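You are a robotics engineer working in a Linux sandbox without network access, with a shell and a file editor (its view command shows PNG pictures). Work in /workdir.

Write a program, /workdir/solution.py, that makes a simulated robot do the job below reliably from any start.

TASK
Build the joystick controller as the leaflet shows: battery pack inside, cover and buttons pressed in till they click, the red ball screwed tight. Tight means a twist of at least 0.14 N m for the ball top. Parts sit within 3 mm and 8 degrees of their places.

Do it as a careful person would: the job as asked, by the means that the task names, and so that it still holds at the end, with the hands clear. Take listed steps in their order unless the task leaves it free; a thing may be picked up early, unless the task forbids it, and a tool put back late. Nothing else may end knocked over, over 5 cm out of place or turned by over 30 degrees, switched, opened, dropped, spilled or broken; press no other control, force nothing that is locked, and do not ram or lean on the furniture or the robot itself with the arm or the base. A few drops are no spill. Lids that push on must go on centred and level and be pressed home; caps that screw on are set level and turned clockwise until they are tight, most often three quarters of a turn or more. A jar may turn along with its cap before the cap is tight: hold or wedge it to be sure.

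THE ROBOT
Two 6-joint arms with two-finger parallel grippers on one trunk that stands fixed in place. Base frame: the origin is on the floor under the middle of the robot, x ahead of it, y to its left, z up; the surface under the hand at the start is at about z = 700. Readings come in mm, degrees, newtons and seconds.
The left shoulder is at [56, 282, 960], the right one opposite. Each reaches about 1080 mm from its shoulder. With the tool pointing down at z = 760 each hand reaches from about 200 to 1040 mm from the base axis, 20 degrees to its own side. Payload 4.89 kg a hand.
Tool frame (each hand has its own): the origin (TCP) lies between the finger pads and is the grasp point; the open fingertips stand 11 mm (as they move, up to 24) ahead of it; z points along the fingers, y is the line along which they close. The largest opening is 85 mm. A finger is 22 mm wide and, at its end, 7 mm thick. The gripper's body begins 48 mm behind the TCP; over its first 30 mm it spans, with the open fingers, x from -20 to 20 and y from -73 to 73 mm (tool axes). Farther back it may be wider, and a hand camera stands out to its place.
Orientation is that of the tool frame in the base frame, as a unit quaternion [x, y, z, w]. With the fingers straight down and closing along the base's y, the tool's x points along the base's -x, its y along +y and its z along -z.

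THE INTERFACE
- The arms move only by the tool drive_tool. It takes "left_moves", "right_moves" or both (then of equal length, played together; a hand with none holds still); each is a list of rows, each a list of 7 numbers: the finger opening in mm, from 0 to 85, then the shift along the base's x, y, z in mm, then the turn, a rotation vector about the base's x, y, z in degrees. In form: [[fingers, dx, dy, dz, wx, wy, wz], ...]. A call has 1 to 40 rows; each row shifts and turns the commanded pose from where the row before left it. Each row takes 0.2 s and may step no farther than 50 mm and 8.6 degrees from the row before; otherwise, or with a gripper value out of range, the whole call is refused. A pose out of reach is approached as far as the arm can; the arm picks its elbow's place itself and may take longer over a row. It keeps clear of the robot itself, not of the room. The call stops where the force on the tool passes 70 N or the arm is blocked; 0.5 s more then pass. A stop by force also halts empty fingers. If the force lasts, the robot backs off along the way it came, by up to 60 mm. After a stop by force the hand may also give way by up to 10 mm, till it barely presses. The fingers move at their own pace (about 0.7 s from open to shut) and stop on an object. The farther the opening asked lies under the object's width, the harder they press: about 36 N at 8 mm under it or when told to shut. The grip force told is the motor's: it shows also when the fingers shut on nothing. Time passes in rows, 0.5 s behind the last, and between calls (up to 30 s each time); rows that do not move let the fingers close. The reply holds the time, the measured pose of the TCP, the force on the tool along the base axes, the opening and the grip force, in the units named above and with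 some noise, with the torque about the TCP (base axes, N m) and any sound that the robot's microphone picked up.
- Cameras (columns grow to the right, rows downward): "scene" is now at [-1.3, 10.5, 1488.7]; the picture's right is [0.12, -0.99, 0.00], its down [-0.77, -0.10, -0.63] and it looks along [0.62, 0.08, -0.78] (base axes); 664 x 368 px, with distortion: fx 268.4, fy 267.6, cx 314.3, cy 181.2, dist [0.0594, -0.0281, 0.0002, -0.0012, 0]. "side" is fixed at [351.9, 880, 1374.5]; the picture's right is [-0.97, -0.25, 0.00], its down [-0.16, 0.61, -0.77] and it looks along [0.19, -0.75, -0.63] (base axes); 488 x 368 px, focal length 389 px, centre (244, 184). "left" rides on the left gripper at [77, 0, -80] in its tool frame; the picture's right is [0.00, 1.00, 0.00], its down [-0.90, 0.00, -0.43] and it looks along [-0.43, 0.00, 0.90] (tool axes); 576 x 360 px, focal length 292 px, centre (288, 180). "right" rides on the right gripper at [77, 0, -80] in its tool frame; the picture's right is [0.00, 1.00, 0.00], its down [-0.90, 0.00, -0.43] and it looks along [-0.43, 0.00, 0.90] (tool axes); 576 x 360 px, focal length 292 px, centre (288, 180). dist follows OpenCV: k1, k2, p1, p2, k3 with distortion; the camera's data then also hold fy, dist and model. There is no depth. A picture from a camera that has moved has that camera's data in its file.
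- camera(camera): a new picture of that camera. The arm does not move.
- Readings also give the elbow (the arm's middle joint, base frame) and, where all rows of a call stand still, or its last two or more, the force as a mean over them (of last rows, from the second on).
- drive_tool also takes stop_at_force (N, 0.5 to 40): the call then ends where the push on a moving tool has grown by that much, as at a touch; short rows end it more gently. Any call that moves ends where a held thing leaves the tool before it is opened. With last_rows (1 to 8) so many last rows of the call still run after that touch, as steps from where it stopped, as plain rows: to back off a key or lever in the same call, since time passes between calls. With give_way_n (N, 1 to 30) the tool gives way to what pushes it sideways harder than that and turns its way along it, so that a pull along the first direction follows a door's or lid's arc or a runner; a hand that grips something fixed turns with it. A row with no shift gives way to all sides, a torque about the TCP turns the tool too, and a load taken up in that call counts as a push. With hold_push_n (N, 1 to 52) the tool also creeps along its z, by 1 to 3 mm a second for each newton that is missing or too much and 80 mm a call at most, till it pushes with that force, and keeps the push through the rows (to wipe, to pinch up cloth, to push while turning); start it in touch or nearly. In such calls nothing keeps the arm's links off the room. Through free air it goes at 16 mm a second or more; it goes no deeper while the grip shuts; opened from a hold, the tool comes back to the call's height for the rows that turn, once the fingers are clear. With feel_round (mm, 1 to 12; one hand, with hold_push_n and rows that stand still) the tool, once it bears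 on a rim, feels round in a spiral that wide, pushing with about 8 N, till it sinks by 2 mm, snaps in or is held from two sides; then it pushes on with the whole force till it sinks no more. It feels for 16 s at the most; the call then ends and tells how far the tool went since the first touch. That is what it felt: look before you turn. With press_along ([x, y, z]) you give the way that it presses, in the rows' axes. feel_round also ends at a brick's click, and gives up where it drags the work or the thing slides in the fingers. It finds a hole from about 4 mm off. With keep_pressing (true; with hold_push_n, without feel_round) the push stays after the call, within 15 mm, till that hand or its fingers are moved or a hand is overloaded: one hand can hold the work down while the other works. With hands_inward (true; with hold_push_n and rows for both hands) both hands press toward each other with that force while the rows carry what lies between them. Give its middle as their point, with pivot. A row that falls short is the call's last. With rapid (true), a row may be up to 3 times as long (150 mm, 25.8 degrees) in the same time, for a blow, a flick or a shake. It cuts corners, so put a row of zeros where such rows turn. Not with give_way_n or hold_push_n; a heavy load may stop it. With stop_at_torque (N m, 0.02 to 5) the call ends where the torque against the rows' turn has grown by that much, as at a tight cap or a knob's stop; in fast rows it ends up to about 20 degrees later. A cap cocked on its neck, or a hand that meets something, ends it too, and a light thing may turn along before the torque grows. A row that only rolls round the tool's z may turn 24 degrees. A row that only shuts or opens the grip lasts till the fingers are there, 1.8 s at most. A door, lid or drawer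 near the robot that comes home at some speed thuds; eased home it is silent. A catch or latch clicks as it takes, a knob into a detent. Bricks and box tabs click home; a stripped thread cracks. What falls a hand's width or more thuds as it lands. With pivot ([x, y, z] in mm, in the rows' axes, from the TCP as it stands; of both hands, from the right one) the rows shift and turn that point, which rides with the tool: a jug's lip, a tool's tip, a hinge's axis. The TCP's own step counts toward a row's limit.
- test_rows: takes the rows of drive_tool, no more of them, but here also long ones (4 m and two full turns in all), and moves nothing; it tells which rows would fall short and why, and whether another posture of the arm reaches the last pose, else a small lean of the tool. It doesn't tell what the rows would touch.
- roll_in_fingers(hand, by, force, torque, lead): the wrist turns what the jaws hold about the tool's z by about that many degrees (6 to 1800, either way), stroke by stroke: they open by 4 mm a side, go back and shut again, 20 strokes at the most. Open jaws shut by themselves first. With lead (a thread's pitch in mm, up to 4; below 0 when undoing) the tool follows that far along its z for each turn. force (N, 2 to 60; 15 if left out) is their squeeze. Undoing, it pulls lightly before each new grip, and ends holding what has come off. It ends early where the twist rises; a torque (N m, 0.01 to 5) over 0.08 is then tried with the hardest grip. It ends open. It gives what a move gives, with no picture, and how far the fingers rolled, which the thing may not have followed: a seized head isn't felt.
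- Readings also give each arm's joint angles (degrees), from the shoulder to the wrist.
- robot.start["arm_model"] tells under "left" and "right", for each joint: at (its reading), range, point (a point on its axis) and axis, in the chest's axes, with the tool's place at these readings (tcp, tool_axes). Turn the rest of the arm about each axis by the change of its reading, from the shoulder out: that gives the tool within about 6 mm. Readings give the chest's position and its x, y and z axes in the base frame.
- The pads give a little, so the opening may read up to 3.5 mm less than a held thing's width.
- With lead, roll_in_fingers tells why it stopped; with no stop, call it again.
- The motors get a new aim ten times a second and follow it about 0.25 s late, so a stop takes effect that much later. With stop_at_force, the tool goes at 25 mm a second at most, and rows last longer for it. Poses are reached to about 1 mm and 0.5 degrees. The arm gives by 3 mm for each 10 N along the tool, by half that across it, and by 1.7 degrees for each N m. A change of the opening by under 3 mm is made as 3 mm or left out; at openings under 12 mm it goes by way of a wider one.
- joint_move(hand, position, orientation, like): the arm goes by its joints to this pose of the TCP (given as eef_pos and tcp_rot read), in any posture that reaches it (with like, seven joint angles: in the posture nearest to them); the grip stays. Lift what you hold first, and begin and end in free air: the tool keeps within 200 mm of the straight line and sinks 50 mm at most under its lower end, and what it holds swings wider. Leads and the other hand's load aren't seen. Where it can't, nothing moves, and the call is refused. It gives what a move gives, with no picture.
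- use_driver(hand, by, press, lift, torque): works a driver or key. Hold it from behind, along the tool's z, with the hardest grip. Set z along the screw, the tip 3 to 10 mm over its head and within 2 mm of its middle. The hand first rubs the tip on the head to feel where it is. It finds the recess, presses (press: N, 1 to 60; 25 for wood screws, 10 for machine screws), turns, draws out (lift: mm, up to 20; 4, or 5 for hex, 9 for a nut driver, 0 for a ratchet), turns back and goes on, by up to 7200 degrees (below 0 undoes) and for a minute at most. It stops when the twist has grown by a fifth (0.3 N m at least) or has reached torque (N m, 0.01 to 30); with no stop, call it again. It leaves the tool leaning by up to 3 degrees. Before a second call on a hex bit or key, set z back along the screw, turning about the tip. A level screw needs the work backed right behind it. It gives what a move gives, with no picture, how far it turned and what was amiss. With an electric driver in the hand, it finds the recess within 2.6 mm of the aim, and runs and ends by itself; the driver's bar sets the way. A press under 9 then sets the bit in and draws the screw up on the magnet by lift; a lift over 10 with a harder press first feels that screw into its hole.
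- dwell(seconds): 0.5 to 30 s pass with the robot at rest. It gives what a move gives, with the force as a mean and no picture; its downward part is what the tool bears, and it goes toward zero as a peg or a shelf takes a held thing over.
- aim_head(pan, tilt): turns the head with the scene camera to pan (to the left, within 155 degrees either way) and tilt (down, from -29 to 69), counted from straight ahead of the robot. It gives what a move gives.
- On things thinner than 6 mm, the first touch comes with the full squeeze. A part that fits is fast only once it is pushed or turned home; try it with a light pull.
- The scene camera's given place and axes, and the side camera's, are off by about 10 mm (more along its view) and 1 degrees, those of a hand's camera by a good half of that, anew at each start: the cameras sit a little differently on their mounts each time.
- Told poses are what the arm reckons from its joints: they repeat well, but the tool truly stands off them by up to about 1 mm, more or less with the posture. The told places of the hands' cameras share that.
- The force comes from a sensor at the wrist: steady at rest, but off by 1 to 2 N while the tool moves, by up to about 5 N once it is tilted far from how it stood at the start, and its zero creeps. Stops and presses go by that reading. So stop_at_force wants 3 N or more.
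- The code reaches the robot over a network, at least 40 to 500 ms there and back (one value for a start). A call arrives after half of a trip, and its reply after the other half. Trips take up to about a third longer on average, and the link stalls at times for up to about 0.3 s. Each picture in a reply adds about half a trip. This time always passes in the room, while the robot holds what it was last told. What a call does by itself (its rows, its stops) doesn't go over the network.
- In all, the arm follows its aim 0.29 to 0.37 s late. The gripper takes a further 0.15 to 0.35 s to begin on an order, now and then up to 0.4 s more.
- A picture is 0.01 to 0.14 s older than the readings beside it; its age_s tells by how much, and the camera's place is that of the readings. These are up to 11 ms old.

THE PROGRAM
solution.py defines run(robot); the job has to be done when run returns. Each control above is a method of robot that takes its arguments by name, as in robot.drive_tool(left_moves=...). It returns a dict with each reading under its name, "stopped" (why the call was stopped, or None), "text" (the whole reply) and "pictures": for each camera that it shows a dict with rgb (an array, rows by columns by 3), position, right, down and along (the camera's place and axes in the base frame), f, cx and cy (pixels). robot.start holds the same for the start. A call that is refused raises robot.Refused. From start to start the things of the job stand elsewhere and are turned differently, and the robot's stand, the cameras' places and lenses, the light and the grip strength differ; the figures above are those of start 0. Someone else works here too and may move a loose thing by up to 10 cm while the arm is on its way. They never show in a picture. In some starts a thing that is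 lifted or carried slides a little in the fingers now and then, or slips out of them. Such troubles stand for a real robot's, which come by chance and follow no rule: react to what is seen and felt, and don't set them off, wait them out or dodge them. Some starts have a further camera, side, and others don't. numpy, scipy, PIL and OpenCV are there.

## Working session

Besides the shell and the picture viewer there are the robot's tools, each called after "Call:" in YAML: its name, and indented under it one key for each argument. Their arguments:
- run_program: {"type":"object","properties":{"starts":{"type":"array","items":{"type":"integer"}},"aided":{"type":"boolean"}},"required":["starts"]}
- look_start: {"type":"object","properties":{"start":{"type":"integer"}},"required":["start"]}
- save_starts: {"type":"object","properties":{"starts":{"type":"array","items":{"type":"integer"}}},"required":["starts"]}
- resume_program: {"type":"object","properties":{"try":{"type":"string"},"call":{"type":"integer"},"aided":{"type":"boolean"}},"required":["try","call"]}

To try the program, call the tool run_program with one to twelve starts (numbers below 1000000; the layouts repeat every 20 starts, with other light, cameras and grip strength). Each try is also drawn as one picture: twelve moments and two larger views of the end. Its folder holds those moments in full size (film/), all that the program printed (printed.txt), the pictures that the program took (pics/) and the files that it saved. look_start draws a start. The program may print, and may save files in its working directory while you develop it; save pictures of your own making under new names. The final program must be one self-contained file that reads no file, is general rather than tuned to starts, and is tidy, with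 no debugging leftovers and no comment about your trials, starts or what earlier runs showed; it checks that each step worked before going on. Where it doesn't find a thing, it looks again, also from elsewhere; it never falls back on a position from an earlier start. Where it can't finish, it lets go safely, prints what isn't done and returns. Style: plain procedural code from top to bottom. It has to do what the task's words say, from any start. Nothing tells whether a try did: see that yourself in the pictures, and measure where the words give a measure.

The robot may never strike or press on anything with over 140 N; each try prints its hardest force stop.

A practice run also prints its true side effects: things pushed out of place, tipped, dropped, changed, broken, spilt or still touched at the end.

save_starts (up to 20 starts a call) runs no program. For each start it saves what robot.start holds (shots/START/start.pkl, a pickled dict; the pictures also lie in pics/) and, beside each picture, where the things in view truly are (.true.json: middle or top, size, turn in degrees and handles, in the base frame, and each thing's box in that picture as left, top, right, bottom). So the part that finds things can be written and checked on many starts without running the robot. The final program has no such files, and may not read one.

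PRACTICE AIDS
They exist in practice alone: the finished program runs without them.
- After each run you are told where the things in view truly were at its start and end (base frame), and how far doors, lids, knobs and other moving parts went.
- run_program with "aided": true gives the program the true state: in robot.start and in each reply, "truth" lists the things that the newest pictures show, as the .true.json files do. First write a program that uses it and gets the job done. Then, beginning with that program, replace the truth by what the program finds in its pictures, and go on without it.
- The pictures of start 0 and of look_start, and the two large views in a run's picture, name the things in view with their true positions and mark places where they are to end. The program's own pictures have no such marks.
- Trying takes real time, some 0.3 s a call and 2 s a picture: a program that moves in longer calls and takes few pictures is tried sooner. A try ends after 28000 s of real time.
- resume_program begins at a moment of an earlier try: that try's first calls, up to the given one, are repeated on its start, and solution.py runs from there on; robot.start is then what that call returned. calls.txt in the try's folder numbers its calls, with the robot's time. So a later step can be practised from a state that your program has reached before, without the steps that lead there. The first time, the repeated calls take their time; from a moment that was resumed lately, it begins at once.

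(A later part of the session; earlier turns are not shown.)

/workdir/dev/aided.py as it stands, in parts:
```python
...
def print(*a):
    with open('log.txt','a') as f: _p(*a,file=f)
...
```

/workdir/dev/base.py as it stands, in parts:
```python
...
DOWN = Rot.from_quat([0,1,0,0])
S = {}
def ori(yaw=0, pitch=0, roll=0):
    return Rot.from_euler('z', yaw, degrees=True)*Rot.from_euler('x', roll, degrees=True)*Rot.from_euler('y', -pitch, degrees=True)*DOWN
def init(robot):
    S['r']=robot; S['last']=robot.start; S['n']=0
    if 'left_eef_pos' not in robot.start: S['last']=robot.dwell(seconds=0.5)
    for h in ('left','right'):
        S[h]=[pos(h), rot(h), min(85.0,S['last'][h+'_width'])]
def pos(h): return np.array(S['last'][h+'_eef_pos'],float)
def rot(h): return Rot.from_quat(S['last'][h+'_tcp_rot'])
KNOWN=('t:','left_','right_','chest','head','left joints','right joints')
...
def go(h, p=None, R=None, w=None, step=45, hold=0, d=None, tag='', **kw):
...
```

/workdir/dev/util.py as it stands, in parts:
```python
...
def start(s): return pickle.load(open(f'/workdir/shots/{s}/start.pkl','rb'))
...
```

```bash
cd /workdir && cat src/6_steps.py
```

```text
# ---------------------------------------------------------------- finding and taking a part

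def upright(frame):
    return frame[2, 2] > np.cos(np.radians(25))


def look_down(arm, place, height):
    """A picture from nearly straight above this place of the table."""
    travel(arm, pose((place[0] + 25.0, place[1], arm["panel"] - CASE_HEIGHT + height), TOOL_DOWN), 85.0)
    return picture(arm)


def survey(arm, view, wanted):
    """Notes where this picture shows the hand's other loose parts. Returns the wanted one's quality and pose."""
    work, result = arm["work"], (0.0, None)
    seats = [seat_pose(work["case"], name)[:3, 3] for name in work["done"]]
    unmoved = {name: middle_of(name, frame) for name, frame in work["parts"].items()
               if name not in work["done"] and colour_match(view, name, frame) > 0.5}
    for name, part in PARTS.items():
        if name in work["done"] or part["hand"] != arm["hand"]:
            continue
        known = work["parts"].get(name)
        if name != wanted and known is not None and (name in unmoved or not in_sight(view, middle_of(name, known)[None])[0]):
            continue
        taken = seats + work["ruled out"][name] + [place for other, place in unmoved.items() if other != name]
        spots = [(quality, frame) for quality, frame in spot(view, name, work["case"], taken, name == wanted)
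                 if reachable(arm, frame[:3, 3])]
        if spots and name == wanted:
            result = spots[0]
        elif spots and spots[0][0] > SURE:
            work["parts"][name] = spots[0][1]
    return result


def find_part(arm, name):
    """Looks for the part where it was last seen, then ever farther around. Returns its pose and a view from above."""
    work, side = arm["work"], SIDE[arm["hand"]]
    known = work["parts"].get(name)
    last = apply(work["case"], (-40, side * 290, 0))[:2] if known is None else middle_of(name, known)[:2]
    grid = [np.array([x, side * y]) for x in (360.0, 560.0, 760.0) for y in (-250.0, -50.0, 200.0, 480.0)]
    stations = [(last, 185.0)] * (known is not None) + [(last - [60, 0], 300.0)]
    stations += [(place, 300.0) for place in sorted(grid, key=lambda place: np.linalg.norm(place + [40, 0] - last))]
    best = (0.0, None, None)
    for place, height in stations:
        if best[0] > DOUBTFUL and np.linalg.norm(place - last) > 330:
            break
        if not reachable(arm, place + [25, 0]):
            continue
        view = look_down(arm, place, height)
        quality, frame = survey(arm, view, name)
        if quality > DOUBTFUL - 0.1 and (height > 200 or np.linalg.norm(middle_of(name, frame)[:2] - place) > 45):
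            view = look_down(arm, middle_of(name, frame), 185.0 + 35 * over_case(work["case"], frame[:3, 3]))
            quality, frame = survey(arm, view, name)
        if quality > best[0]:
            best = (quality, frame, view)
        if best[0] > SURE:
            break
    if best[0] < DOUBTFUL:
        raise GiveUp("the %s is not to be found" % name)
    if best[0] < SURE:
        work["ruled out"][name].append(middle_of(name, best[1]))
    work["parts"][name] = best[1]
    return best[1:]


def floor_under(arm, name, frame):
    """The level that the part rests on, and the level that the fingertips must stay above."""
    table, low = arm["panel"] - CASE_HEIGHT, lowest(name, frame)
    if over_case(arm["work"]["case"], middle_of(name, frame)):
        return arm["panel"], arm["panel"]
    levels = table + np.array([0, TRAY_FLOOR] + [RAIL_TOP] * (name == "washer"))
    level = levels[np.abs(levels - low).argmin()]
    return level, min(level, table + TRAY_FLOOR)


def grip_pose(name, frame, axes, floor):
    """The tool's pose for a deep grip on the part with these axes, the fingertips above the floor."""
    part = PARTS[name]
    middle = apply(frame, part["grasp"] * UP)
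    depth = part["grasp"] - part["tips"] if upright(frame) else 9.0
    corner = middle[2] + depth * axes[2, 2] - PAD_HALF_WIDTH * abs(axes[2, 0])
    depth -= max(floor + 0.5 - corner, 0) / -axes[2, 2]
    return pose(middle + (depth - fingertip(part["width"])) * axes[:, 2], axes)


def clearance(arm, name, tool, opening):
    """About how far the open gripper at this pose stays from the case and the other parts."""
    work = arm["work"]
    others = [(frame, PARTS[other]["solids"]) for other, frame in work["parts"].items()
              if other != name and other not in work["done"]]
    fingers = gripper_solids(opening)
    finger_points = apply(tool, joined([solid_lines(solid, UP, 4.0) for solid in fingers])[0])
    for margin in (0.0, 1.5, 3.0, 5.0):
        for frame, solids in others + built(work) + [(work["case"], CASE_SOLIDS)]:
            points = apply(frame, joined([solid_lines(solid, 300 * UP, 4.0) for solid in solids])[0])
            above = finger_points[finger_points[:, 2] < points[:, 2].max() - 0.1]
            if inside(fingers, apply(inverse(tool), points[points[:, 2] > finger_points[:, 2].min()]), margin).any() \
                    or inside(solids, apply(inverse(frame), above), margin).any():
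                return margin - 1.5
    return 5.0


def choose_grip(arm, name, frame):
    """The tool's yaw and the opening that take the part and keep clear of its neighbours."""
    part, work = PARTS[name], arm["work"]
    if part["period"] or not upright(frame):
        yaws = [wrapped(heading(frame[:3, 1]) - 90, 180)]
    else:
        first = heading(work["case"][:3, 0]) - 90 * SIDE[arm["hand"]] * (name == "washer")
        yaws = [wrapped(first + change, 181) for change in (0, 30, -30, 60, -60, 90)]
        yaws = np.roll(yaws, work["misses"][name])
    floor = floor_under(arm, name, frame)[1]
    options = [(yaw, part["width"] + room) for room in (14.0, 7.0) for yaw in yaws]
    return max(options, key=lambda option: min(clearance(arm, name, grip_pose(name, frame, tool_axes(option[0]), floor), option[1]), 3.0))


def refit(arm, views, name, frame):
    """The part's pose from several views, put on its floor where it is near it, and the share of edges met."""
    part = PARTS[name]
    turning = 3.0 if part["period"] or not upright(frame) else 0.01
    covers = [(raised(arm["work"]["case"], -1.0), CASE_SOLIDS[:1])]
    free, share = fit_part(views, part["solids"], frame, (3, 3, 3, 2, 2, turning), (6, 4, 3, 2), covers)
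    level = floor_under(arm, name, free)[0]
    rest = min(part["rests"], key=lambda rest: abs(np.cos(np.radians(rest)) - free[2, 2]))
    flat = resting(name, middle_of(name, free), level, rest, heading(free[:3, 1]) - 90)
    flat, flat_share = fit_part(views, part["solids"], flat, (3, 3, 0.01, 0.01, 0.01, turning), (3, 2, 1.5), covers)
    return (flat, flat_share) if flat_share > share - 0.1 else (free, share)


def holding(arm, name):
    return not arm["reply"]["stopped"] and abs(reading(arm, "width") - PARTS[name]["width"]) < 3.5


def take(arm, name, frame, view, axes, opening):
    """Grips the part and lifts it. Returns its pose in the tool frame, or None if the hand is empty."""
    part, work = PARTS[name], arm["work"]
    views = [view]
    for stage in ("above", "around"):
        floor = floor_under(arm, name, frame)[1]
        grip = grip_pose(name, frame, axes, floor)
        if stage == "above":
            top = apply(frame, hull(name))[:, 2].max()
            tips = apply(grip, fingertip(opening) * UP)[2] - PAD_HALF_WIDTH * abs(axes[2, 0])
            height = max(top + 10 - tips, 22.0)
            there = travel(arm, raised(grip, height + 25), opening) and move(arm, raised(grip, height), hold=1, stop_at_force=5)
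        else:
            if np.linalg.norm(np.cross(grip[:3, 3] - arm["aim"][:3, 3], UP)) > 1.5:
                move(arm, raised(grip, height))
            there = move(arm, grip, step=3.0, hold=1, stop_at_force=5)
        if not there:
            work["misses"][name] += 1
            rise(arm, 50)
            return None
        views.append(picture(arm))
        closer, share = refit(arm, views[-2:], name, frame)
        newest = fit_part(views[-1:], part["solids"], closer, (0.3,) * 6, (2,))[1]
        if min(share, newest) < 0.55 * part["clear"] or np.linalg.norm((closer - frame)[:2, 3]) > 4:
            rise(arm, 50)
            return None
        frame = work["parts"][name] = closer
    move(arm, opening=part["width"] - 10, hold=2)
    if not holding(arm, name):
        work["misses"][name] += 1
        move(arm, opening=opening, hold=1)
        rise(arm, 50)
        return None
    work["ruled out"][name] = []
    held = centred(inverse(tool_pose(arm)) @ frame, name)
    move(arm, raised(arm["aim"], 12), step=6.0)
    if holding(arm, name):
        move(arm, raised(arm["aim"], max(arm["panel"] + 22 - lowest(name, frame), 35.0) - 12), step=25.0)
    return held if holding(arm, name) else lose(arm, name, held)


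def centred(held, name):
    """A part's pose in the tool frame once the fingers have pushed it to their middle and squared it."""
    own_z = unit(held[:3, 2] * [1, 0, 1])
    own_y = np.array([0.0, 1.0 if held[1, 1] > 0 else -1.0, 0.0])
    axes = np.stack([np.cross(own_y, own_z), own_y, own_z], -1)
    grasp = PARTS[name]["grasp"] * UP
    return pose(apply(held, grasp) * [1, 0, 1] - axes @ grasp, axes)


def lose(arm, name, held):
    """Notes where a part left the fingers, lets it come to rest and clears the place."""
    arm["work"]["parts"][name] = tool_pose(arm) @ held
    rise(arm, 40)
    move(arm, opening=85.0, hold=8)


def check_grip(view, name, held):
    """The held part's pose in the tool frame, changed where this picture shows that it has slid or swung."""
    local = dict(view, pose=inverse(view["tool"]) @ view["pose"], tool=np.eye(4))
    grasp = pose(PARTS[name]["grasp"] * UP)
    solids = [(kind, middle - grasp[:3, 3], size) for kind, middle, size in PARTS[name]["solids"]]
    before = held @ grasp
    swings = (0.0,) if name == "ball" else (0.0, -14.0, 14.0)
    best, best_share = before, 0.3
    for slide, swing in [(slide, swing) for swing in swings for slide in (0.0, 3.0, 6.0, 9.0, 12.0, -3.0)]:
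        now, share = fit_part([local], solids, nudged(before, (0, 0, slide, 0, swing, 0)),
                              (0.2, 0.1, 3, 0.01, 0.01 if name == "ball" else 4, 0.01), (6, 4, 3, 2, 1.5))
        if share > best_share:
            best, best_share = now, share + 0.04
        if best_share > 0.85 * PARTS[name]["clear"]:
            break
    slide, swing = best[2, 3] - before[2, 3], turn_vector(best[:3, :3] @ before[:3, :3].T)[1]
    if abs(swing) > 5:
        return best @ inverse(grasp)
    return raised(held, slide) if slide > 1.0 or slide < -2.5 else held


def carry(arm, name, held, goal):
    """Carries the held part, at the height it needs, to above its goal and down to it. Tells if it is still held."""
    case, here = arm["work"]["case"], tool_pose(arm)
    path = np.linspace((here @ held)[:2, 3], goal[:2, 3], 40)
    near_shaft = np.linalg.norm(path - apply(case, SHAFT + (0,))[:2], axis=1).min() < 62
    level = max(arm["panel"] + (SHAFT_HEIGHT + 14 if near_shaft else 22), lowest(name, goal))
    first = raised(here, max(level - lowest(name, here @ held), 0))
    across = raised(goal, level - lowest(name, goal)) @ inverse(held)
    for before, target in ((here, first), (first, across), (across, goal @ inverse(held))):
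        if np.abs(target - before).max() > 2.0 or np.abs(target - before)[:3, :3].max() > 0.02:
            move(arm, target, step=25.0, hold=1)
            if not holding(arm, name):
                lose(arm, name, held)
                return False
    return True


def put_down(arm, name, held, rest, yaw):
    """Sets the held part down on the free table in front of the case, in this rest pose, and lets go."""
    work = arm["work"]
    table = arm["panel"] - CASE_HEIGHT
    others = [frame[:2, 3] for other, frame in work["parts"].items() if other != name and other not in work["done"]]
    places = [apply(work["case"], (-CASE_HALF[0] - 90, y, 0))[:2] for y in (0, -70, 70)]
    place = max(places, key=lambda place: min([np.linalg.norm(place - other) for other in others] + [130.0]))
    goal = resting(name, place, table, rest, yaw)
    if not carry(arm, name, held, raised(goal, CASE_HEIGHT + 22)):
        return
    move(arm, raised(goal, 8) @ inverse(held), step=20.0)
    move(arm, raised(goal, -3) @ inverse(held), step=1.0, stop_at_force=3)
    work["parts"][name] = goal
    move(arm, opening=PARTS[name]["width"] + 20, hold=2)
    move(arm, nudged(arm["aim"], np.r_[-30 * arm["aim"][:3, 2] + 15 * UP, 0, 0, 0]), step=15.0)
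    rise(arm, 110)


def turn_over(arm, name, frame, view):
    """Brings a fallen part a step nearer to standing upright.

    First it is laid down in the open, its top to the side away from the arm. There the hand takes it
    leaning one way, leans far over the other way and sets it down."""
    side = SIDE[arm["hand"]]
    rest = np.degrees(np.arccos(frame[2, 2]))
    across = heading(frame[:3, 1]) - 90
    in_the_open = apply(inverse(arm["work"]["case"]), middle_of(name, frame))[0] < -CASE_HALF[0] - 70
    period = 360 if 100 < rest < 165 or "button" in PARTS[name]["label"] and rest < 165 else 180
    if rest > 165 and not PARTS[name]["period"]:
        across = -90 * side
    if in_the_open and abs(wrapped(across + 90 * side, period)) < 25:
        yaw = 90 * side + wrapped(across + 90 * side, period)
        frame = resting(name, middle_of(name, frame), lowest(name, frame), rest, yaw - 180)
        held = take(arm, name, frame, view, tool_axes(yaw, -22), PARTS[name]["width"] + 16)
        if held is not None:
            put_down(arm, name, held, max(rest - 85, 0) * (rest > 100), -90 * side)
    else:
        yaw, opening = choose_grip(arm, name, frame)
        held = take(arm, name, frame, view, tool_axes(yaw), opening)
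        if held is not None:
            put_down(arm, name, held, rest, -90 * side)


# ---------------------------------------------------------------- fitting a part

def over_seat(arm, name, held, height):
    """The held part's pose, upright, with its foot this far over its entry."""
    part, case = PARTS[name], arm["work"]["case"]
    now = heading((arm["aim"] @ held)[:3, 1]) - 90
    tool_yaw = lean_and_yaw(arm["aim"][:3, :3])[2]
    wanted = wrapped(heading(case[:3, 0]), 180) if name != "washer" else tool_yaw
    yaw = now + wanted - tool_yaw
    if part["period"]:
        yaw += wrapped(heading(case[:3, 0]) - yaw, 180)
    return pose(apply(case, part["seat"][:2] + (part["entry"] + height,)), turn([0, 0, yaw]))


def depth_reached(arm, name, held):
    return arm["panel"] + PARTS[name]["entry"] - (tool_pose(arm) @ held)[2, 3]


def lead_in(arm, name, held):
    """Leads the held part into its hole or onto the shaft. Tells whether it went in; if not, the hand is empty."""
    part = PARTS[name]
    for _ in range(5):
        if not carry(arm, name, held, over_seat(arm, name, held, 14.0 if part["entry"] else 22.0)):
            return False
        view = picture(arm)
        held = check_grip(view, name, held)
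        if not track_case(arm, view, [(view["tool"] @ held, part["solids"])]):
            refind_case(arm, part["solids"], held)
            continue
        goal = over_seat(arm, name, held, 3.0)
        if np.linalg.norm((goal - tool_pose(arm) @ held)[:2, 3]) > 6:
            continue
        if settle(arm, goal @ inverse(held), held[:3, 3], step=5.0):
            move(arm, raised(arm["aim"], -3.0 - part["sink"]), step=1.5, stop_at_force=4)
            if -1.5 < depth_reached(arm, name, held) < part["within"] and "left the tool" not in (arm["reply"]["stopped"] or ""):
                move(arm, hold=4, hold_push_n=5, feel_round=2.5)
        if abs(reading(arm, "width") - part["width"]) > 3.5:
            lose(arm, name, held)
            return False
        if depth_reached(arm, name, held) > part["within"]:
            return True
        rise(arm, max(depth_reached(arm, name, held), 0) + 14, step=8.0)
    put_down(arm, name, held, 0, heading((arm["aim"] @ held)[:3, 0]))
    return False


def let_go(arm, name):
    move(arm, opening=PARTS[name]["width"] + 6, hold=1)
    rise(arm, 30 + 25 * (name == "washer"), step=15.0)


def press_home(arm, name):
    """Presses on the part's middle with shut fingers. Tells whether it went home, with a snap if it has one."""
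    part, snaps = PARTS[name], arm["work"]["snaps before"]
    home = pose(apply(seat_pose(arm["work"]["case"], name), (part["height"] + fingertip(0)) * UP), arm["aim"][:3, :3])
    travel(arm, raised(home, 22), 0.0)
    move(arm, raised(home, -3), step=2.0, stop_at_force=4)
    if tool_pose(arm)[2, 3] > home[2, 3] + 4:
        move(arm, hold=4, hold_push_n=8)
    is_home = False
    if -2.5 < tool_pose(arm)[2, 3] - home[2, 3] < 4:
        for force in (8, 20) if name == "battery" else (15, 25, 35, 45, 52):
            move(arm, hold=4, hold_push_n=force)
            proud = tool_pose(arm)[2, 3] - home[2, 3]
            is_home = abs(proud) < 1.5 if name == "battery" else arm["snaps"] > snaps or (force > 50 and abs(proud) < 0.7)
            if is_home:
                break
    rise(arm, 45, step=20.0)
    return is_home


def sits(arm, name):
    """How far above its seat the part stands, or None if a look doesn't show it there."""
    part, work = PARTS[name], arm["work"]
    seat = seat_pose(work["case"], name)
    travel(arm, pose(apply(seat, (0, 0, max(part["height"], part["entry"] - part["seat"][2]) + 65)), TOOL_DOWN), 60.0)
    view = picture(arm)
    if not track_case(arm, view, [(seat, part["solids"])]):
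        refind_case(arm)
        return sits(arm, name)
    sunk = raised(work["case"], -8.5 if name == "battery" else -1.0)
    covers = [(sunk, CASE_SOLIDS[:1]), (work["case"], CASE_SOLIDS[1:] * (name in ("sleeve", "washer")))] + built(work)
    best, best_share = None, 0.45
    for height in (0.0, 4.0, 8.0):
        seat = seat_pose(work["case"], name, height)
        frame, share = fit_part([view], part["solids"], seat, (0.3, 0.3, 3, 1, 1, 0.01), (4, 3, 2, 1.5), covers)
        if share > best_share and frame[2, 2] > np.cos(np.radians(8)) and colour_fill(view, name, frame, covers[1:]) > 0.2:
            best, best_share = frame[2, 3] - seat[2, 3] + height, share + 0.05
    return best


def twist(arm):
    """The mean clockwise twist that the tool exerts about the vertical, in N m."""
    return np.mean([command(arm, "dwell", seconds=0.5)[arm["hand"] + "_torque"][2] for _ in range(4)])


def screw_tight(arm):
    """Screws the ball, which the hand holds on the thread, down till it is tight. Tells whether it is."""
    hand, start = arm["hand"], tool_pose(arm)
    move(arm, hold=3, hold_push_n=5)
    for _ in range(8):
        reply = command(arm, "roll_in_fingers", hand=hand, by=720, force=20, torque=0.2, lead=1.0)
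        arm["aim"], arm["opening"] = tool_pose(arm), reading(arm, "width")
        if "twist" in (reply["stopped"] or "") or start[2, 3] - arm["aim"][2, 3] > 10:
            break
    ball = seat_pose(arm["work"]["case"], "ball")
    grip = grip_pose("ball", ball, tool_axes(heading(ball[:3, 0]) + 30), ball[2, 3])
    grip[:2, 3] = tool_pose(arm)[:2, 3]
    move(arm, opening=50.0)
    move(arm, grip, hold=1)
    slack = twist(arm)
    move(arm, opening=0.0, hold=2)
    tight = False
    for _ in range(16):
        move(arm, nudged(arm["aim"], (0, 0, 0, 0, 0, -5)), hold=1)
        if twist(arm) - slack > TIGHT:
            tight = True
            break
    move(arm, opening=55.0, hold=1)
    rise(arm, 45, step=15.0)
    return tight


def fit_in(arm, name):
    """Brings one part to its seat, over again where a step fails."""
    work = arm["work"]
    work["snaps before"] = arm["snaps"]
    carried = False
    for _ in range(12):
        if not carried or sits(arm, name) is None:
            frame, view = find_part(arm, name)
            if not upright(frame):
                turn_over(arm, name, frame, view)
                continue
            yaw, opening = choose_grip(arm, name, frame)
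            held = take(arm, name, frame, view, tool_axes(yaw), opening)
            if held is None:
                continue
            carried = True
            if not lead_in(arm, name, held):
                continue
            work["parts"][name] = seat_pose(work["case"], name)
            if name != "ball":
                let_go(arm, name)
        if name == "ball":
            home = screw_tight(arm)
        else:
            home = name in ("sleeve", "washer") or press_home(arm, name)
        height = sits(arm, name) if home else None
        if height is not None and height < 2.5:
            work["done"].append(name)
            return
    raise GiveUp("the %s would not go in" % name)


def run(robot):
    work = {"case": None, "parts": {}, "done": [], "misses": dict.fromkeys(PARTS, 0),
            "ruled out": {name: [] for name in PARTS}}
    arms = {hand: new_arm(robot, hand, work) for hand in SIDE}
    arm = arms["right"]
    try:
        for hand in SIDE:
            park(arms[hand])
        work["case"] = scan_for_case(arm)
        calibrate(arm)
        for name, part in PARTS.items():
            if part["hand"] != arm["hand"]:
                park(arm)
                arm = arms[part["hand"]]
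                work["case"] = at_height(work["case"], arm["panel"])
                if arm["table"] is None:
                    calibrate(arm)
            fit_in(arm, name)
        print("The controller is built.")
    except (GiveUp, robot.Refused) as trouble:
        print("Not done: %s; still to fit: %s." % (trouble, ", ".join(name for name in PARTS if name not in work["done"])))
    park(arm)
```

```bash
cd /workdir && ls runs | tail -8; grep -n "roll_\|screw_tight\|twist" runs/013_start1/log.txt | cut -c1-330 | head -40; grep -n "roll_in" runs/013_start1/calls.txt | cut -c1-200; grep -n "roll_in" runs/013_start5/calls.txt | cut -c1-200; cat dev/base.py | head -80
```

```text
010_start7
010_start8
010_start9
011_start0
011_start5
012_start1
013_start1
013_start5
173:  > screw_tight 
175:   . roll_ l None {'hand': 'left', 'by': 720, 'force': 20, 'torque': 0.2, 'lead': 1.0} at [663.9, 77.8, 820.4] F [0.3, -0.3, 0.0] w 51.3 t 218.0 fingers rolled: 720.0 strokes: 6
176:   . roll_ l None {'hand': 'left', 'by': 720, 'force': 20, 'torque': 0.2, 'lead': 1.0} at [664.0, 77.8, 819.4] F [-0.2, -0.4, 0.3] w 51.3 t 271.6 fingers rolled: 720.0 strokes: 6
177:   . roll_ l None {'hand': 'left', 'by': 720, 'force': 20, 'torque': 0.2, 'lead': 1.0} at [664.6, 78.0, 818.0] F [-0.2, -0.3, 0.1] w 51.3 t 327.0 fingers rolled: 720.0 strokes: 6
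178:   . roll_ l None {'hand': 'left', 'by': 720, 'force': 20, 'torque': 0.2, 'lead': 1.0} at [664.5, 78.3, 817.6] F [-0.5, -0.5, 0.1] w 51.3 t 367.1 fingers rolled: 373.0 strokes: 5 stopped: the twist at the wrist rose to the torque asked for
181:   < twist = 0.01
184:   < twist = 0.08
186:   < twist = 0.12
188:   < twist = 0.11
190:   < twist = 0.07
192:   < twist = 0.10
194:   < twist = 0.12
196:   < twist = 0.17
198:   < twist = 0.20
200:   < twist = 0.07
202:   < twist = 0.00
204:   < twist = -0.05
206:   < twist = 0.12
208:   < twist = 0.17
210:   < twist = 0.15
212:   < twist = 0.06
214:   < twist = -0.08
217:  < screw_tight = False
224:  > screw_tight 
226:   . roll_ l None {'hand': 'left', 'by': 720, 'force': 20, 'torque': 0.2, 'lead': 1.0} at [664.6, 77.7, 875.2] F [0.4, 0.1, 0.7] w 0.0 t 479.1 fingers rolled: 0.0 strokes: 0 stopped: the jaws are shut, and hold nothing
227:   . roll_ l None {'hand': 'left', 'by': 720, 'force': 20, 'torque': 0.2, 'lead': 1.0} at [664.6, 77.7, 875.2] F [0.5, 0.3, 0.7] w 0.0 t 481.3 fingers rolled: 0.0 strokes: 0 stopped: the jaws are shut, and hold nothing
228:   . roll_ l None {'hand': 'left', 'by': 720, 'force': 20, 'torque': 0.2, 'lead': 1.0} at [664.6, 77.7, 875.2] F [0.5, 0.2, 0.9] w 0.0 t 483.5 fingers rolled: 0.0 strokes: 0 stopped: the jaws are shut, and hold nothing
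229:   . roll_ l None {'hand': 'left', 'by': 720, 'force': 20, 'torque': 0.2, 'lead': 1.0} at [664.6, 77.7, 875.2] F [0.3, 0.1, 0.6] w 0.0 t 485.7 fingers rolled: 0.0 strokes: 0 stopped: the jaws are shut, and hold nothing
230:   . roll_ l None {'hand': 'left', 'by': 720, 'force': 20, 'torque': 0.2, 'lead': 1.0} at [664.6, 77.7, 875.2] F [0.2, 0.0, 0.8] w 0.0 t 487.9 fingers rolled: 0.0 strokes: 0 stopped: the jaws are shut, and hold nothing
231:   . roll_ l None {'hand': 'left', 'by': 720, 'force': 20, 'torque': 0.2, 'lead': 1.0} at [664.6, 77.7, 875.2] F [0.5, 0.0, 0.5] w 0.0 t 490.2 fingers rolled: 0.0 strokes: 0 stopped: the jaws are shut, and hold nothing
232:   . roll_ l None {'hand': 'left', 'by': 720, 'force': 20, 'torque': 0.2, 'lead': 1.0} at [664.6, 77.7, 875.2] F [0.2, -0.1, 0.8] w 0.0 t 492.4 fingers rolled: 0.0 strokes: 0 stopped: the jaws are shut, and hold nothing
233:   . roll_ l None {'hand': 'left', 'by': 720, 'force': 20, 'torque': 0.2, 'lead': 1.0} at [664.6, 77.7, 875.2] F [0.2, 0.2, 0.6] w 0.0 t 494.6 fingers rolled: 0.0 strokes: 0 stopped: the jaws are shut, and hold nothing
236:   < twist = 0.03
239:   < twist = 0.15
241:   < twist = 0.01
243:   < twist = 0.19
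245:   < twist = 0.20
247:   < twist = 0.11
249:   < twist = 0.05
251:   < twist = 0.05
105:105 218.0 s roll_in_fingers
106:106 271.6 s roll_in_fingers
107:107 327.0 s roll_in_fingers
108:108 367.1 s roll_in_fingers
201:201 479.1 s roll_in_fingers
202:202 481.3 s roll_in_fingers
203:203 483.5 s roll_in_fingers
204:204 485.7 s roll_in_fingers
205:205 487.9 s roll_in_fingers
206:206 490.2 s roll_in_fingers
207:207 492.4 s roll_in_fingers
208:208 494.6 s roll_in_fingers
99:99 212.4 s roll_in_fingers
100:100 266.9 s roll_in_fingers
101:101 323.0 s roll_in_fingers
102:102 362.0 s roll_in_fingers
195:195 478.1 s roll_in_fingers
196:196 480.4 s roll_in_fingers
197:197 482.7 s roll_in_fingers
198:198 484.9 s roll_in_fingers
199:199 487.2 s roll_in_fingers
200:200 489.5 s roll_in_fingers
201:201 491.8 s roll_in_fingers
202:202 494.1 s roll_in_fingers
295:295 609.3 s roll_in_fingers
296:296 611.6 s roll_in_fingers
297:297 613.9 s roll_in_fingers
298:298 616.1 s roll_in_fingers
299:299 618.4 s roll_in_fingers
300:300 620.7 s roll_in_fingers
301:301 623.0 s roll_in_fingers
302:302 625.2 s roll_in_fingers
395:395 740.5 s roll_in_fingers
396:396 742.7 s roll_in_fingers
397:397 745.0 s roll_in_fingers
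398:398 747.3 s roll_in_fingers
399:399 749.5 s roll_in_fingers
400:400 751.8 s roll_in_fingers
401:401 754.1 s roll_in_fingers
402:402 756.3 s roll_in_fingers
import numpy as np, cv2, pickle
from scipy.spatial.transform import Rotation as Rot
np.set_printoptions(suppress=True,precision=2,linewidth=150)
DOWN = Rot.from_quat([0,1,0,0])
S = {}
def ori(yaw=0, pitch=0, roll=0):
    return Rot.from_euler('z', yaw, degrees=True)*Rot.from_euler('x', roll, degrees=True)*Rot.from_euler('y', -pitch, degrees=True)*DOWN
def init(robot):
    S['r']=robot; S['last']=robot.start; S['n']=0
    if 'left_eef_pos' not in robot.start: S['last']=robot.dwell(seconds=0.5)
    for h in ('left','right'):
        S[h]=[pos(h), rot(h), min(85.0,S['last'][h+'_width'])]
def pos(h): return np.array(S['last'][h+'_eef_pos'],float)
def rot(h): return Rot.from_quat(S['last'][h+'_tcp_rot'])
KNOWN=('t:','left_','right_','chest','head','left joints','right joints')
def show(h,r,tag=''):
    extra=[l for l in r['text'].split('\n') if not l.startswith(KNOWN) and 'changed by as much' not in l]
    print(tag,h,'at',r[h+'_eef_pos'],'F',r[h+'_wrist_force'],'T',r[h+'_torque'],'w',r[h+'_width'],r[h+'_grasp_force'],'t',r['t'],(r['stopped'] or '')[:18],extra or '')
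def go(h, p=None, R=None, w=None, step=45, hold=0, d=None, tag='', **kw):
    p0,R0,w0=S[h]
    if d is not None: p=p0+d
    p=p0 if p is None else np.array(p,float); R=R0 if R is None else R; w=w0 if w is None else w
    d=p-p0; rv=(R*R0.inv()).as_rotvec(degrees=True)
    n=int(max(1,np.ceil(np.linalg.norm(d)/step),np.ceil(np.linalg.norm(rv)/8)))
    rows=[[float(w)]+list(map(float,d/n))+list(map(float,rv/n))]*n+[[float(w),0,0,0,0,0,0]]*hold
    r=S['r'].drive_tool(**{h+'_moves':rows},**kw)
    S[h]=[p,R,w]; S['last']=r
    if r['stopped'] or 'hold_push_n' in kw or np.linalg.norm(pos(h)-p)>4:
        S[h][0]=pos(h); S[h][1]=rot(h)
    show(h,r,tag+' '+str(np.round(p,1)))
    return r
def exact(h,p,R=None,**kw):
    go(h,p,R,hold=1,**kw)
    for i in range(3):
        e=np.array(p)-pos(h)
        if np.abs(e[:2]).max()<0.45 and abs(e[2])<1: break
        go(h,d=e*(0.7 if np.abs(e).max()<2 else 1),hold=1,tag='  fix')
def snap(h,name,cam=None):
    r=S['last']; p=S['r'].camera(camera=cam or h); h=cam if cam in('left','right') else h
    pickle.dump(dict(pic=p['pictures'][cam or h],pos=r[h+'_eef_pos'],rot=r[h+'_tcp_rot'],w=r[h+'_width'],truth=p.get('truth'),all={k:v for k,v in r.items() if k not in('pictures','truth')}),open(name+'.pkl','wb'))
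    return {t['name']:t for t in p.get('truth') or []}
def tell(T,n):
    t=T.get(n); print('   TRUTH',n,t and (t['centre'],t['yaw'],t['tilt'],t['foot_top_z']))
def campose(h,c,R):
    return np.array(c,float)-R.apply([77,0,-80])
def view(h,target,dist,yaw,pitch,name,dv=0,w=None):
    R=ori(yaw,pitch)
    a=R.apply([-0.43,0,0.903]); dn=R.apply([-0.903,0,-0.43])
    c=np.array(target,float)-a*dist+dn*dv
    r=go(h,campose(h,c,R),R,w=w,hold=2)
    return snap(h,name)
def tip(w): return 11+np.sqrt(57.5**2-(37-(85-w)/2)**2)-44
```

```bash
cd /workdir && cat dev/base.py > solution.py && cat >> solution.py <<'EOF'
import sys
def L(*a):
    with open('log.txt','a') as f: print(*a,file=f)
def run(robot):
    init(robot); h='left'
    L(robot.start['text'])
    def rd(n=4,s=0.5):
        rs=[robot.dwell(seconds=s) for _ in range(n)]
        S['last']=rs[-1]
        T=np.array([r[h+'_torque'] for r in rs]); F=np.array([r[h+'_wrist_force'] for r in rs])
        return 'T %s sd %s F %s w %s g %s yaw %.1f'%(T.mean(0).round(3).tolist(),T.std(0).round(3).tolist(),F.mean(0).round(1),rs[-1][h+'_width'],rs[-1][h+'_grasp_force'],(rot(h)*DOWN.inv()).as_rotvec(degrees=True)[2])
    def ball():
        p=robot.camera(camera='scene'); T={t['name']:t for t in p.get('truth') or []}
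        return [(n,t['centre'],t['yaw']) for n,t in T.items() if 'ball' in n or 'case' in n or 'controller' in n]
    global show
    show=lambda *a,**k:None
    L('open',rd(10),ball()); L('open long',rd(4,3.0))
    p=pos(h)
    go(h,p,ori(30),w=50,hold=1)
    L('open30',rd(6))
    go(h,w=0,hold=2)
    L('shut',rd(6),ball())
    for i in range(1,17):
        go(h,None,ori(30-5*i),hold=1)
        L(i,rd(4),ball() if i%2==0 else '')
    go(h,w=50,hold=2)
    L('open',rd(6),ball())
EOF
```

```text
(no output)
```

Call:
resume_program:
  try: "013_start1"
  call: 108
  aided: true

```text
start 1: the program ran to its end; ended at 509 s after 126 calls; force stops 0; side effects: none; picture: runs/014_start1/film.png
truly, at the start (base frame, mm): battery pack middle [690.0, 275.0, 717.0], turned -90.0 degrees; lever sleeve middle [498.0, 428.0, 716.0], turned -140.0 degrees; dust washer middle [585.0, 235.0, 714.0], turned -90.0 degrees; red arcade button middle [648.0, -240.0, 721.0], turned 176.0 degrees; yellow arcade button middle [778.0, -330.0, 721.0], turned 176.0 degrees; green arcade button middle [716.0, -245.0, 721.0], turned 176.0 degrees; blue arcade button middle [710.0, -325.0, 721.0], turned 176.0 degrees; orange arcade button middle [642.0, -320.0, 721.0], turned 176.0 degrees; teal arcade button middle [580.0, -235.0, 721.0], turned 176.0 degrees; small white arcade button middle [574.0, -315.0, 721.0], turned 176.0 degrees; small pink arcade button middle [783.0, -250.0, 721.0], turned 176.0 degrees; battery cover middle [770.0, 275.0, 714.0], turned -90.0 degrees; ball top middle [637.0, 275.0, 721.0], turned -180.0 degrees; button tray middle [679.0, -282.0, 706.0], turned -94.0 degrees; lever parts tray middle [675.0, 275.0, 708.0], turned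 -90.0 degrees; joystick controller case middle [690.0, 0.0, 748.0], turned -90.0 degrees
truly, at the end (base frame, mm): battery pack middle [690.0, 275.0, 717.0], turned -90.0 degrees; lever sleeve middle [664.0, 78.0, 769.0], turned -128.0 degrees; dust washer middle [665.0, 78.0, 754.0], turned -90.0 degrees; red arcade button middle [648.0, -240.0, 721.0], turned 176.0 degrees; yellow arcade button middle [778.0, -330.0, 721.0], turned 176.0 degrees; green arcade button middle [716.0, -245.0, 721.0], turned 176.0 degrees; blue arcade button middle [710.0, -325.0, 721.0], turned 176.0 degrees; orange arcade button middle [642.0, -320.0, 721.0], turned 176.0 degrees; teal arcade button middle [580.0, -235.0, 721.0], turned 176.0 degrees; small white arcade button middle [574.0, -315.0, 721.0], turned 176.0 degrees; small pink arcade button middle [783.0, -250.0, 721.0], turned 176.0 degrees; battery cover middle [770.0, 275.0, 714.0], turned -90.0 degrees; ball top middle [664.0, 78.0, 802.0], turned 101.0 degrees; joystick controller case middle [689.0, 0.0, 748.0], turned -90.0 degrees; lever parts tray middle [675.0, 275.0, 708.0], turned -90.0 degrees; joystick controller leaflet middle [948.0, -12.0, 833.0], turned -90.0 degrees
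```

```bash
cd /workdir && cat runs/014_start1/log.txt | cut -c1-330
```

```text
t: 367.1
left_eef_pos: [664.4, 78.2, 817.7]
left_tcp_rot: [0.332, 0.943, -0.013, -0.007]
left_wrist_force: [-0.5, -0.5, 0.1]
left_mean force: [-0.45, -0.35, 0.01]
left_torque: [0.06, -0.07, 0.01]
left_width: 51.3
left_grasp_force: 0.0
left_joint angles: [17.8, 38.8, 0.0, 87.1, 125.0, 88.5, -21.0]
left_elbow: [312.0, 332.0, 1291.0]
right_eef_pos: [480.0, -520.8, 999.8]
right_tcp_rot: [-0.001, 1.0, -0.001, 0.001]
right_wrist_force: [-0.3, -0.9, -0.1]
right_mean force: [-0.05, -0.89, -0.14]
right_torque: [0.12, -0.04, -0.01]
right_width: 85.3
right_grasp_force: 0.0
right_joint angles: [-31.6, -7.6, 0.0, 118.5, 111.0, 90.0, -31.7]
right_elbow: [15.9, -385.1, 1381.2]
chest position: [-0.2, -0.1, 959.9]
chest axes: [[1.0, 0.0, 0.0], [0.0, 1.0, 0.0], [0.0, 0.0, 1.0]]
head pan, tilt: [-25.1, 52.1]
fingers rolled: 373.0
strokes: 5
stopped: the twist at the wrist rose to the torque asked for
open T [0.043, -0.067, 0.005] sd [0.015, 0.012, 0.005] F [-0.5 -0.3  0. ] w 51.3 g 0.0 yaw -38.8 [('ball top', [664.0, 78.0, 802.0], 142.0), ('joystick controller case', [689.0, 0.0, 748.0], -90.0), ('joystick controller leaflet', [948.0, -12.0, 833.0], -90.0)]
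open long T [0.045, -0.042, 0.005] sd [0.015, 0.019, 0.005] F [-0.3 -0.3  0.2] w 51.3 g 0.1 yaw -38.8
open30 T [0.015, 0.003, 0.003] sd [0.024, 0.012, 0.005] F [ 0.  0. -0.] w 51.3 g 0.1 yaw 30.1
shut T [0.01, 0.028, 0.035] sd [0.077, 0.027, 0.017] F [0.1 0.3 0.5] w 34.8 g 37.4 yaw 30.1 [('ball top', [664.0, 78.0, 802.0], 142.0), ('joystick controller case', [689.0, 0.0, 748.0], -90.0), ('joystick controller leaflet', [948.0, -12.0, 833.0], -90.0)]
1 T [-0.045, 0.062, 0.1] sd [0.062, 0.043, 0.031] F [0.3 0.3 0.7] w 34.8 g 37.9 yaw 25.1 
2 T [-0.017, 0.068, 0.15] sd [0.075, 0.024, 0.045] F [-1.   1.4  1.7] w 34.8 g 38.4 yaw 20.0 [('ball top', [664.0, 78.0, 802.0], 133.0), ('joystick controller case', [689.0, 0.0, 748.0], -90.0), ('joystick controller leaflet', [948.0, -12.0, 833.0], -90.0)]
3 T [-0.055, 0.022, 0.095] sd [0.245, 0.056, 0.065] F [-0.1  0.   1.1] w 34.8 g 37.6 yaw 15.1 
4 T [-0.06, 0.038, 0.098] sd [0.244, 0.09, 0.055] F [-0.8  0.5  1.4] w 34.8 g 38.1 yaw 9.9 [('ball top', [664.0, 78.0, 802.0], 124.0), ('joystick controller case', [689.0, 0.0, 748.0], -90.0), ('joystick controller leaflet', [948.0, -12.0, 833.0], -90.0)]
5 T [0.018, 0.06, 0.105] sd [0.468, 0.06, 0.15] F [-0.5  1.   1.5] w 34.8 g 37.9 yaw 4.9 
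6 T [-0.018, -0.008, 0.042] sd [0.478, 0.045, 0.103] F [-0.4  0.2  0.9] w 34.8 g 38.1 yaw 0.0 [('ball top', [664.0, 78.0, 802.0], 117.0), ('joystick controller case', [689.0, 0.0, 748.0], -90.0), ('joystick controller leaflet', [948.0, -12.0, 833.0], -90.0)]
7 T [-0.222, 0.035, 0.108] sd [0.094, 0.011, 0.043] F [-4.3 -1.4  0.5] w 34.3 g 37.7 yaw -5.2 
8 T [0.113, 0.002, 0.078] sd [0.433, 0.138, 0.101] F [-3.2 -1.8  1. ] w 34.3 g 37.7 yaw -9.6 [('ball top', [664.0, 78.0, 802.0], 115.0), ('joystick controller case', [689.0, 0.0, 748.0], -90.0), ('joystick controller leaflet', [948.0, -12.0, 833.0], -90.0)]
9 T [0.162, -0.04, 0.208] sd [0.163, 0.106, 0.106] F [ 0.  -0.1  2.9] w 34.3 g 37.5 yaw -14.5 
10 T [-0.048, 0.035, 0.205] sd [0.418, 0.196, 0.105] F [-0.6  0.3  0.3] w 34.3 g 37.6 yaw -19.9 [('ball top', [664.0, 78.0, 802.0], 107.0), ('joystick controller case', [689.0, 0.0, 748.0], -90.0), ('joystick controller leaflet', [948.0, -12.0, 833.0], -90.0)]
11 T [-0.06, 0.085, 0.265] sd [0.289, 0.178, 0.121] F [-0.6  2.8  0.6] w 34.3 g 37.9 yaw -24.7 
12 T [0.28, -0.152, 0.15] sd [0.227, 0.15, 0.134] F [1.  0.2 0.9] w 34.8 g 37.8 yaw -29.5 [('ball top', [665.0, 78.0, 802.0], 103.0), ('joystick controller case', [690.0, 0.0, 748.0], -90.0), ('joystick controller leaflet', [948.0, -12.0, 833.0], -90.0)]
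13 T [0.012, -0.025, 0.082] sd [0.444, 0.255, 0.185] F [ 0.4 -0.8  3.2] w 34.8 g 37.5 yaw -35.0 
14 T [0.09, -0.035, 0.052] sd [0.301, 0.233, 0.129] F [ 0.  -0.4  2.9] w 34.3 g 38.1 yaw -40.1 [('ball top', [665.0, 78.0, 802.0], 102.0), ('joystick controller case', [690.0, 0.0, 748.0], -90.0), ('joystick controller leaflet', [948.0, -12.0, 833.0], -90.0)]
15 T [0.375, -0.383, 0.142] sd [0.071, 0.02, 0.051] F [1.1 0.3 2.6] w 34.0 g 37.7 yaw -44.9 
16 T [0.005, 0.05, 0.258] sd [0.247, 0.389, 0.112] F [-0.5  0.1  3.7] w 34.3 g 38.0 yaw -49.5 [('ball top', [664.0, 78.0, 802.0], 101.0), ('joystick controller case', [689.0, 0.0, 748.0], -90.0), ('joystick controller leaflet', [948.0, -12.0, 833.0], -90.0)]
open T [-0.02, 0.04, 0.015] sd [0.021, 0.006, 0.005] F [0.2 0.2 0.3] w 50.0 g 0.1 yaw -49.5 [('ball top', [664.0, 78.0, 802.0], 101.0), ('joystick controller case', [689.0, 0.0, 748.0], -90.0), ('joystick controller leaflet', [948.0, -12.0, 833.0], -90.0)]
```

```bash
cd /workdir && cat dev/base.py > dev/exp_head.py && cat >> dev/exp_head.py <<'EOF'
def L(*a):
    with open('log.txt','a') as f: print(*a,file=f)
h='left'
def rd(n=4,s=0.5):
    rs=[S['r'].dwell(seconds=s) for _ in range(n)]
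    S['last']=rs[-1]
    T=np.array([r[h+'_torque'] for r in rs]); F=np.array([r[h+'_wrist_force'] for r in rs])
    return 'T %s sd %s F %s w %s g %s yaw %.1f'%(T.mean(0).round(3).tolist(),T.std(0).round(3).tolist(),F.mean(0).round(1),rs[-1][h+'_width'],rs[-1][h+'_grasp_force'],(rot(h)*DOWN.inv()).as_rotvec(degrees=True)[2])
def ball():
    p=S['r'].camera(camera='scene'); T={t['name']:t for t in p.get('truth') or []}
    return [(t['centre'],t['yaw']) for n,t in T.items() if 'ball' in n]
show=lambda *a,**k:None
def roll(**k):
    r=S['r'].roll_in_fingers(hand=h,**k); S['last']=r; S[h]=[pos(h),rot(h),r[h+'_width']]
    L('roll',k,pos(h),[l for l in r['text'].split('\n') if not l.startswith(KNOWN)],ball())
EOF
cat dev/exp_head.py > solution.py && cat >> solution.py <<'EOF'
def run(robot):
    init(robot)
    L(ball())
    roll(by=280,force=20,torque=0.2,lead=1.0)
    p=pos(h)
    go(h,p,ori(80),w=50,hold=1)
    L('open',rd(4))
    go(h,w=32.5,hold=2)
    L('shut',rd(6),ball())
    for i in range(1,29):
        go(h,None,ori(80-5*i),hold=1)
        L(i,rd(5),ball() if i%2==0 else '')
    go(h,w=50,hold=2)
    L('open',rd(6),ball())
EOF
```

```text
(no output)
```

Call:
resume_program:
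  try: "013_start1"
  call: 107
  aided: true

```text
start 1: the program ran to its end; ended at 565 s after 206 calls; force stops 0; side effects: none; picture: runs/015_start1/film.png
truly, at the start (base frame, mm): battery pack middle [690.0, 275.0, 717.0], turned -90.0 degrees; lever sleeve middle [498.0, 428.0, 716.0], turned -140.0 degrees; dust washer middle [585.0, 235.0, 714.0], turned -90.0 degrees; red arcade button middle [648.0, -240.0, 721.0], turned 176.0 degrees; yellow arcade button middle [778.0, -330.0, 721.0], turned 176.0 degrees; green arcade button middle [716.0, -245.0, 721.0], turned 176.0 degrees; blue arcade button middle [710.0, -325.0, 721.0], turned 176.0 degrees; orange arcade button middle [642.0, -320.0, 721.0], turned 176.0 degrees; teal arcade button middle [580.0, -235.0, 721.0], turned 176.0 degrees; small white arcade button middle [574.0, -315.0, 721.0], turned 176.0 degrees; small pink arcade button middle [783.0, -250.0, 721.0], turned 176.0 degrees; battery cover middle [770.0, 275.0, 714.0], turned -90.0 degrees; ball top middle [637.0, 275.0, 721.0], turned -180.0 degrees; button tray middle [679.0, -282.0, 706.0], turned -94.0 degrees; lever parts tray middle [675.0, 275.0, 708.0], turned -90.0 degrees; joystick controller case middle [690.0, 0.0, 748.0], turned -90.0 degrees
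truly, at the end (base frame, mm): battery pack middle [690.0, 275.0, 717.0], turned -90.0 degrees; lever sleeve middle [664.0, 77.0, 769.0], turned -128.0 degrees; dust washer middle [664.0, 77.0, 754.0], turned -90.0 degrees; red arcade button middle [648.0, -240.0, 721.0], turned 176.0 degrees; yellow arcade button middle [778.0, -330.0, 721.0], turned 176.0 degrees; green arcade button middle [716.0, -245.0, 721.0], turned 176.0 degrees; blue arcade button middle [710.0, -325.0, 721.0], turned 176.0 degrees; orange arcade button middle [642.0, -320.0, 721.0], turned 176.0 degrees; teal arcade button middle [580.0, -235.0, 721.0], turned 176.0 degrees; small white arcade button middle [574.0, -315.0, 721.0], turned 176.0 degrees; small pink arcade button middle [783.0, -250.0, 721.0], turned 176.0 degrees; battery cover middle [770.0, 275.0, 714.0], turned -90.0 degrees; ball top middle [664.0, 78.0, 802.0], turned 143.0 degrees; joystick controller case middle [689.0, 0.0, 748.0], turned -90.0 degrees; lever parts tray middle [675.0, 275.0, 708.0], turned -90.0 degrees; joystick controller leaflet middle [948.0, -12.0, 833.0], turned -90.0 degrees
```

```bash
cd /workdir && cat runs/015_start1/log.txt | cut -c1-230
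```

```text
[([664.0, 78.0, 803.0], -179.0)]
roll {'by': 280, 'force': 20, 'torque': 0.2, 'lead': 1.0} [664.8  78.3 817.2] ['fingers rolled: 280.0', 'strokes: 3'] [([664.0, 78.0, 802.0], -100.0)]
open T [0.045, 0.03, 0.012] sd [0.011, 0.007, 0.004] F [ 0.2 -0.4  0.3] w 51.3 g 0.1 yaw 80.1
shut T [0.033, 0.013, 0.005] sd [0.02, 0.022, 0.005] F [ 0.2 -0.3  0.4] w 34.8 g 17.2 yaw 80.1 [([664.0, 78.0, 802.0], -100.0)]
1 T [-0.038, -0.018, 0.008] sd [0.013, 0.013, 0.004] F [0.1 0.3 0.2] w 34.8 g 16.0 yaw 75.4 
2 T [0.042, -0.024, 0.02] sd [0.025, 0.02, 0.006] F [ 0.1 -0.2  0.1] w 34.8 g 17.2 yaw 70.3 [([664.0, 78.0, 802.0], -109.0)]
3 T [0.04, -0.02, 0.01] sd [0.011, 0.019, 0.006] F [ 0.2 -0.3  0. ] w 34.8 g 17.1 yaw 65.5 
4 T [0.012, -0.038, 0.008] sd [0.016, 0.016, 0.004] F [-0.  -0.1  0.2] w 34.8 g 17.4 yaw 60.3 [([664.0, 78.0, 802.0], -119.0)]
5 T [-0.002, -0.02, -0.01] sd [0.017, 0.02, 0.0] F [0.1 0.  0.2] w 34.8 g 16.8 yaw 55.5 
6 T [0.014, -0.008, 0.01] sd [0.008, 0.023, 0.0] F [ 0.1 -0.1  0.3] w 34.8 g 17.3 yaw 50.2 [([664.0, 78.0, 802.0], -129.0)]
7 T [-0.064, -0.04, 0.03] sd [0.012, 0.024, 0.006] F [-0.2  0.   0.3] w 34.8 g 16.9 yaw 45.4 
8 T [-0.04, -0.02, 0.026] sd [0.023, 0.026, 0.005] F [0.  0.2 0.5] w 34.8 g 16.7 yaw 40.4 [([664.0, 78.0, 802.0], -139.0)]
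9 T [0.002, -0.012, 0.0] sd [0.013, 0.013, 0.0] F [ 0.  -0.1  0.4] w 34.8 g 17.1 yaw 35.3 
10 T [-0.006, 0.026, 0.018] sd [0.019, 0.014, 0.004] F [ 0.4 -0.   0.3] w 34.8 g 16.8 yaw 30.3 [([664.0, 78.0, 802.0], -149.0)]
11 T [-0.016, 0.008, 0.016] sd [0.008, 0.019, 0.008] F [0.2 0.2 0.4] w 34.8 g 17.0 yaw 25.1 
12 T [-0.022, 0.008, 0.012] sd [0.018, 0.015, 0.004] F [0.2 0.1 0.1] w 34.8 g 17.6 yaw 20.3 [([664.0, 78.0, 802.0], -159.0)]
13 T [-0.014, 0.034, 0.016] sd [0.026, 0.023, 0.01] F [0.4 0.1 0.1] w 34.8 g 17.6 yaw 15.3 
14 T [0.026, 0.088, 0.016] sd [0.024, 0.012, 0.008] F [ 0.6 -0.2  0.5] w 34.8 g 17.4 yaw 10.3 [([664.0, 78.0, 802.0], -169.0)]
15 T [-0.014, 0.038, 0.01] sd [0.023, 0.027, 0.009] F [0.4 0.1 0.5] w 34.8 g 16.6 yaw 5.3 
16 T [-0.024, 0.01, 0.018] sd [0.019, 0.019, 0.007] F [0.2 0.3 0.3] w 34.8 g 16.6 yaw 0.5 [([664.0, 78.0, 802.0], -179.0)]
17 T [-0.002, 0.012, 0.008] sd [0.031, 0.031, 0.01] F [ 0.1 -0.2  0.3] w 34.8 g 17.2 yaw -4.7 
18 T [-0.05, 0.032, 0.018] sd [0.015, 0.016, 0.007] F [0.3 0.2 0.4] w 34.8 g 17.2 yaw -9.6 [([664.0, 78.0, 802.0], 171.0)]
19 T [-0.066, 0.036, 0.0] sd [0.038, 0.019, 0.009] F [0.2 0.1 0.5] w 34.8 g 16.9 yaw -14.6 
20 T [0.05, 0.008, -0.028] sd [0.13, 0.036, 0.019] F [ 0.2 -0.3  0.5] w 34.8 g 17.1 yaw -19.7 [([664.0, 78.0, 802.0], 161.0)]
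21 T [-0.048, 0.052, 0.03] sd [0.138, 0.069, 0.057] F [ 0.4 -0.2  0.1] w 34.8 g 16.4 yaw -24.6 
22 T [0.046, -0.01, 0.046] sd [0.088, 0.046, 0.033] F [0.1 0.1 0.5] w 34.8 g 16.8 yaw -29.9 [([664.0, 78.0, 802.0], 154.0)]
23 T [-0.07, 0.014, -0.006] sd [0.158, 0.074, 0.06] F [0.5 0.1 0.1] w 34.3 g 17.7 yaw -34.9 
24 T [0.032, -0.04, 0.046] sd [0.058, 0.069, 0.051] F [-0.1 -0.1  0.7] w 34.0 g 17.9 yaw -39.5 [([664.0, 78.0, 802.0], 152.0)]
25 T [-0.096, 0.078, 0.092] sd [0.074, 0.105, 0.04] F [-1.6 -2.4  0.2] w 34.3 g 17.6 yaw -44.7 
26 T [0.052, -0.086, 0.082] sd [0.03, 0.032, 0.029] F [ 0.  -0.2 -0.1] w 34.8 g 18.8 yaw -49.5 [([664.0, 78.0, 802.0], 148.0)]
27 T [0.022, -0.018, 0.066] sd [0.125, 0.202, 0.088] F [-0.1 -0.3  0.3] w 34.8 g 18.4 yaw -54.8 
28 T [-0.104, -0.002, 0.142] sd [0.099, 0.139, 0.037] F [ 0.2 -2.6  0.4] w 34.8 g 18.9 yaw -59.4 [([664.0, 78.0, 802.0], 143.0)]
open T [0.012, -0.005, -0.003] sd [0.015, 0.023, 0.005] F [-0.   0.   0.5] w 50.5 g 0.0 yaw -59.7 [([664.0, 78.0, 802.0], 143.0)]
```

```bash
cd /workdir && cat dev/exp_head.py > solution.py && cat >> solution.py <<'EOF'
def run(robot):
    init(robot)
    roll(by=280,force=20,torque=0.2,lead=1.0)
    p=pos(h); yaw=80
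    go(h,p,ori(yaw),w=50,hold=1)
    go(h,w=0,hold=2)
    L('shut',rd(3),ball())
    for thr in (0.05,0.1,0.15,0.2,0.25,0.3,0.35,0.4):
        for k in range(3):
            r=robot.drive_tool(left_moves=[[0,0,0,0,0,0,-1.5]]*30,stop_at_torque=thr); S['last']=r
            L(thr,r['stopped'],r['left_torque'],rd(4),ball())
            if r['stopped']: break
        S[h]=[pos(h),rot(h),0]
        go(h,w=45,hold=1)
        go(h,p,ori(30),hold=1)
        go(h,w=0,hold=2)
    go(h,w=50,hold=2)
EOF
```

```text
(no output)
```

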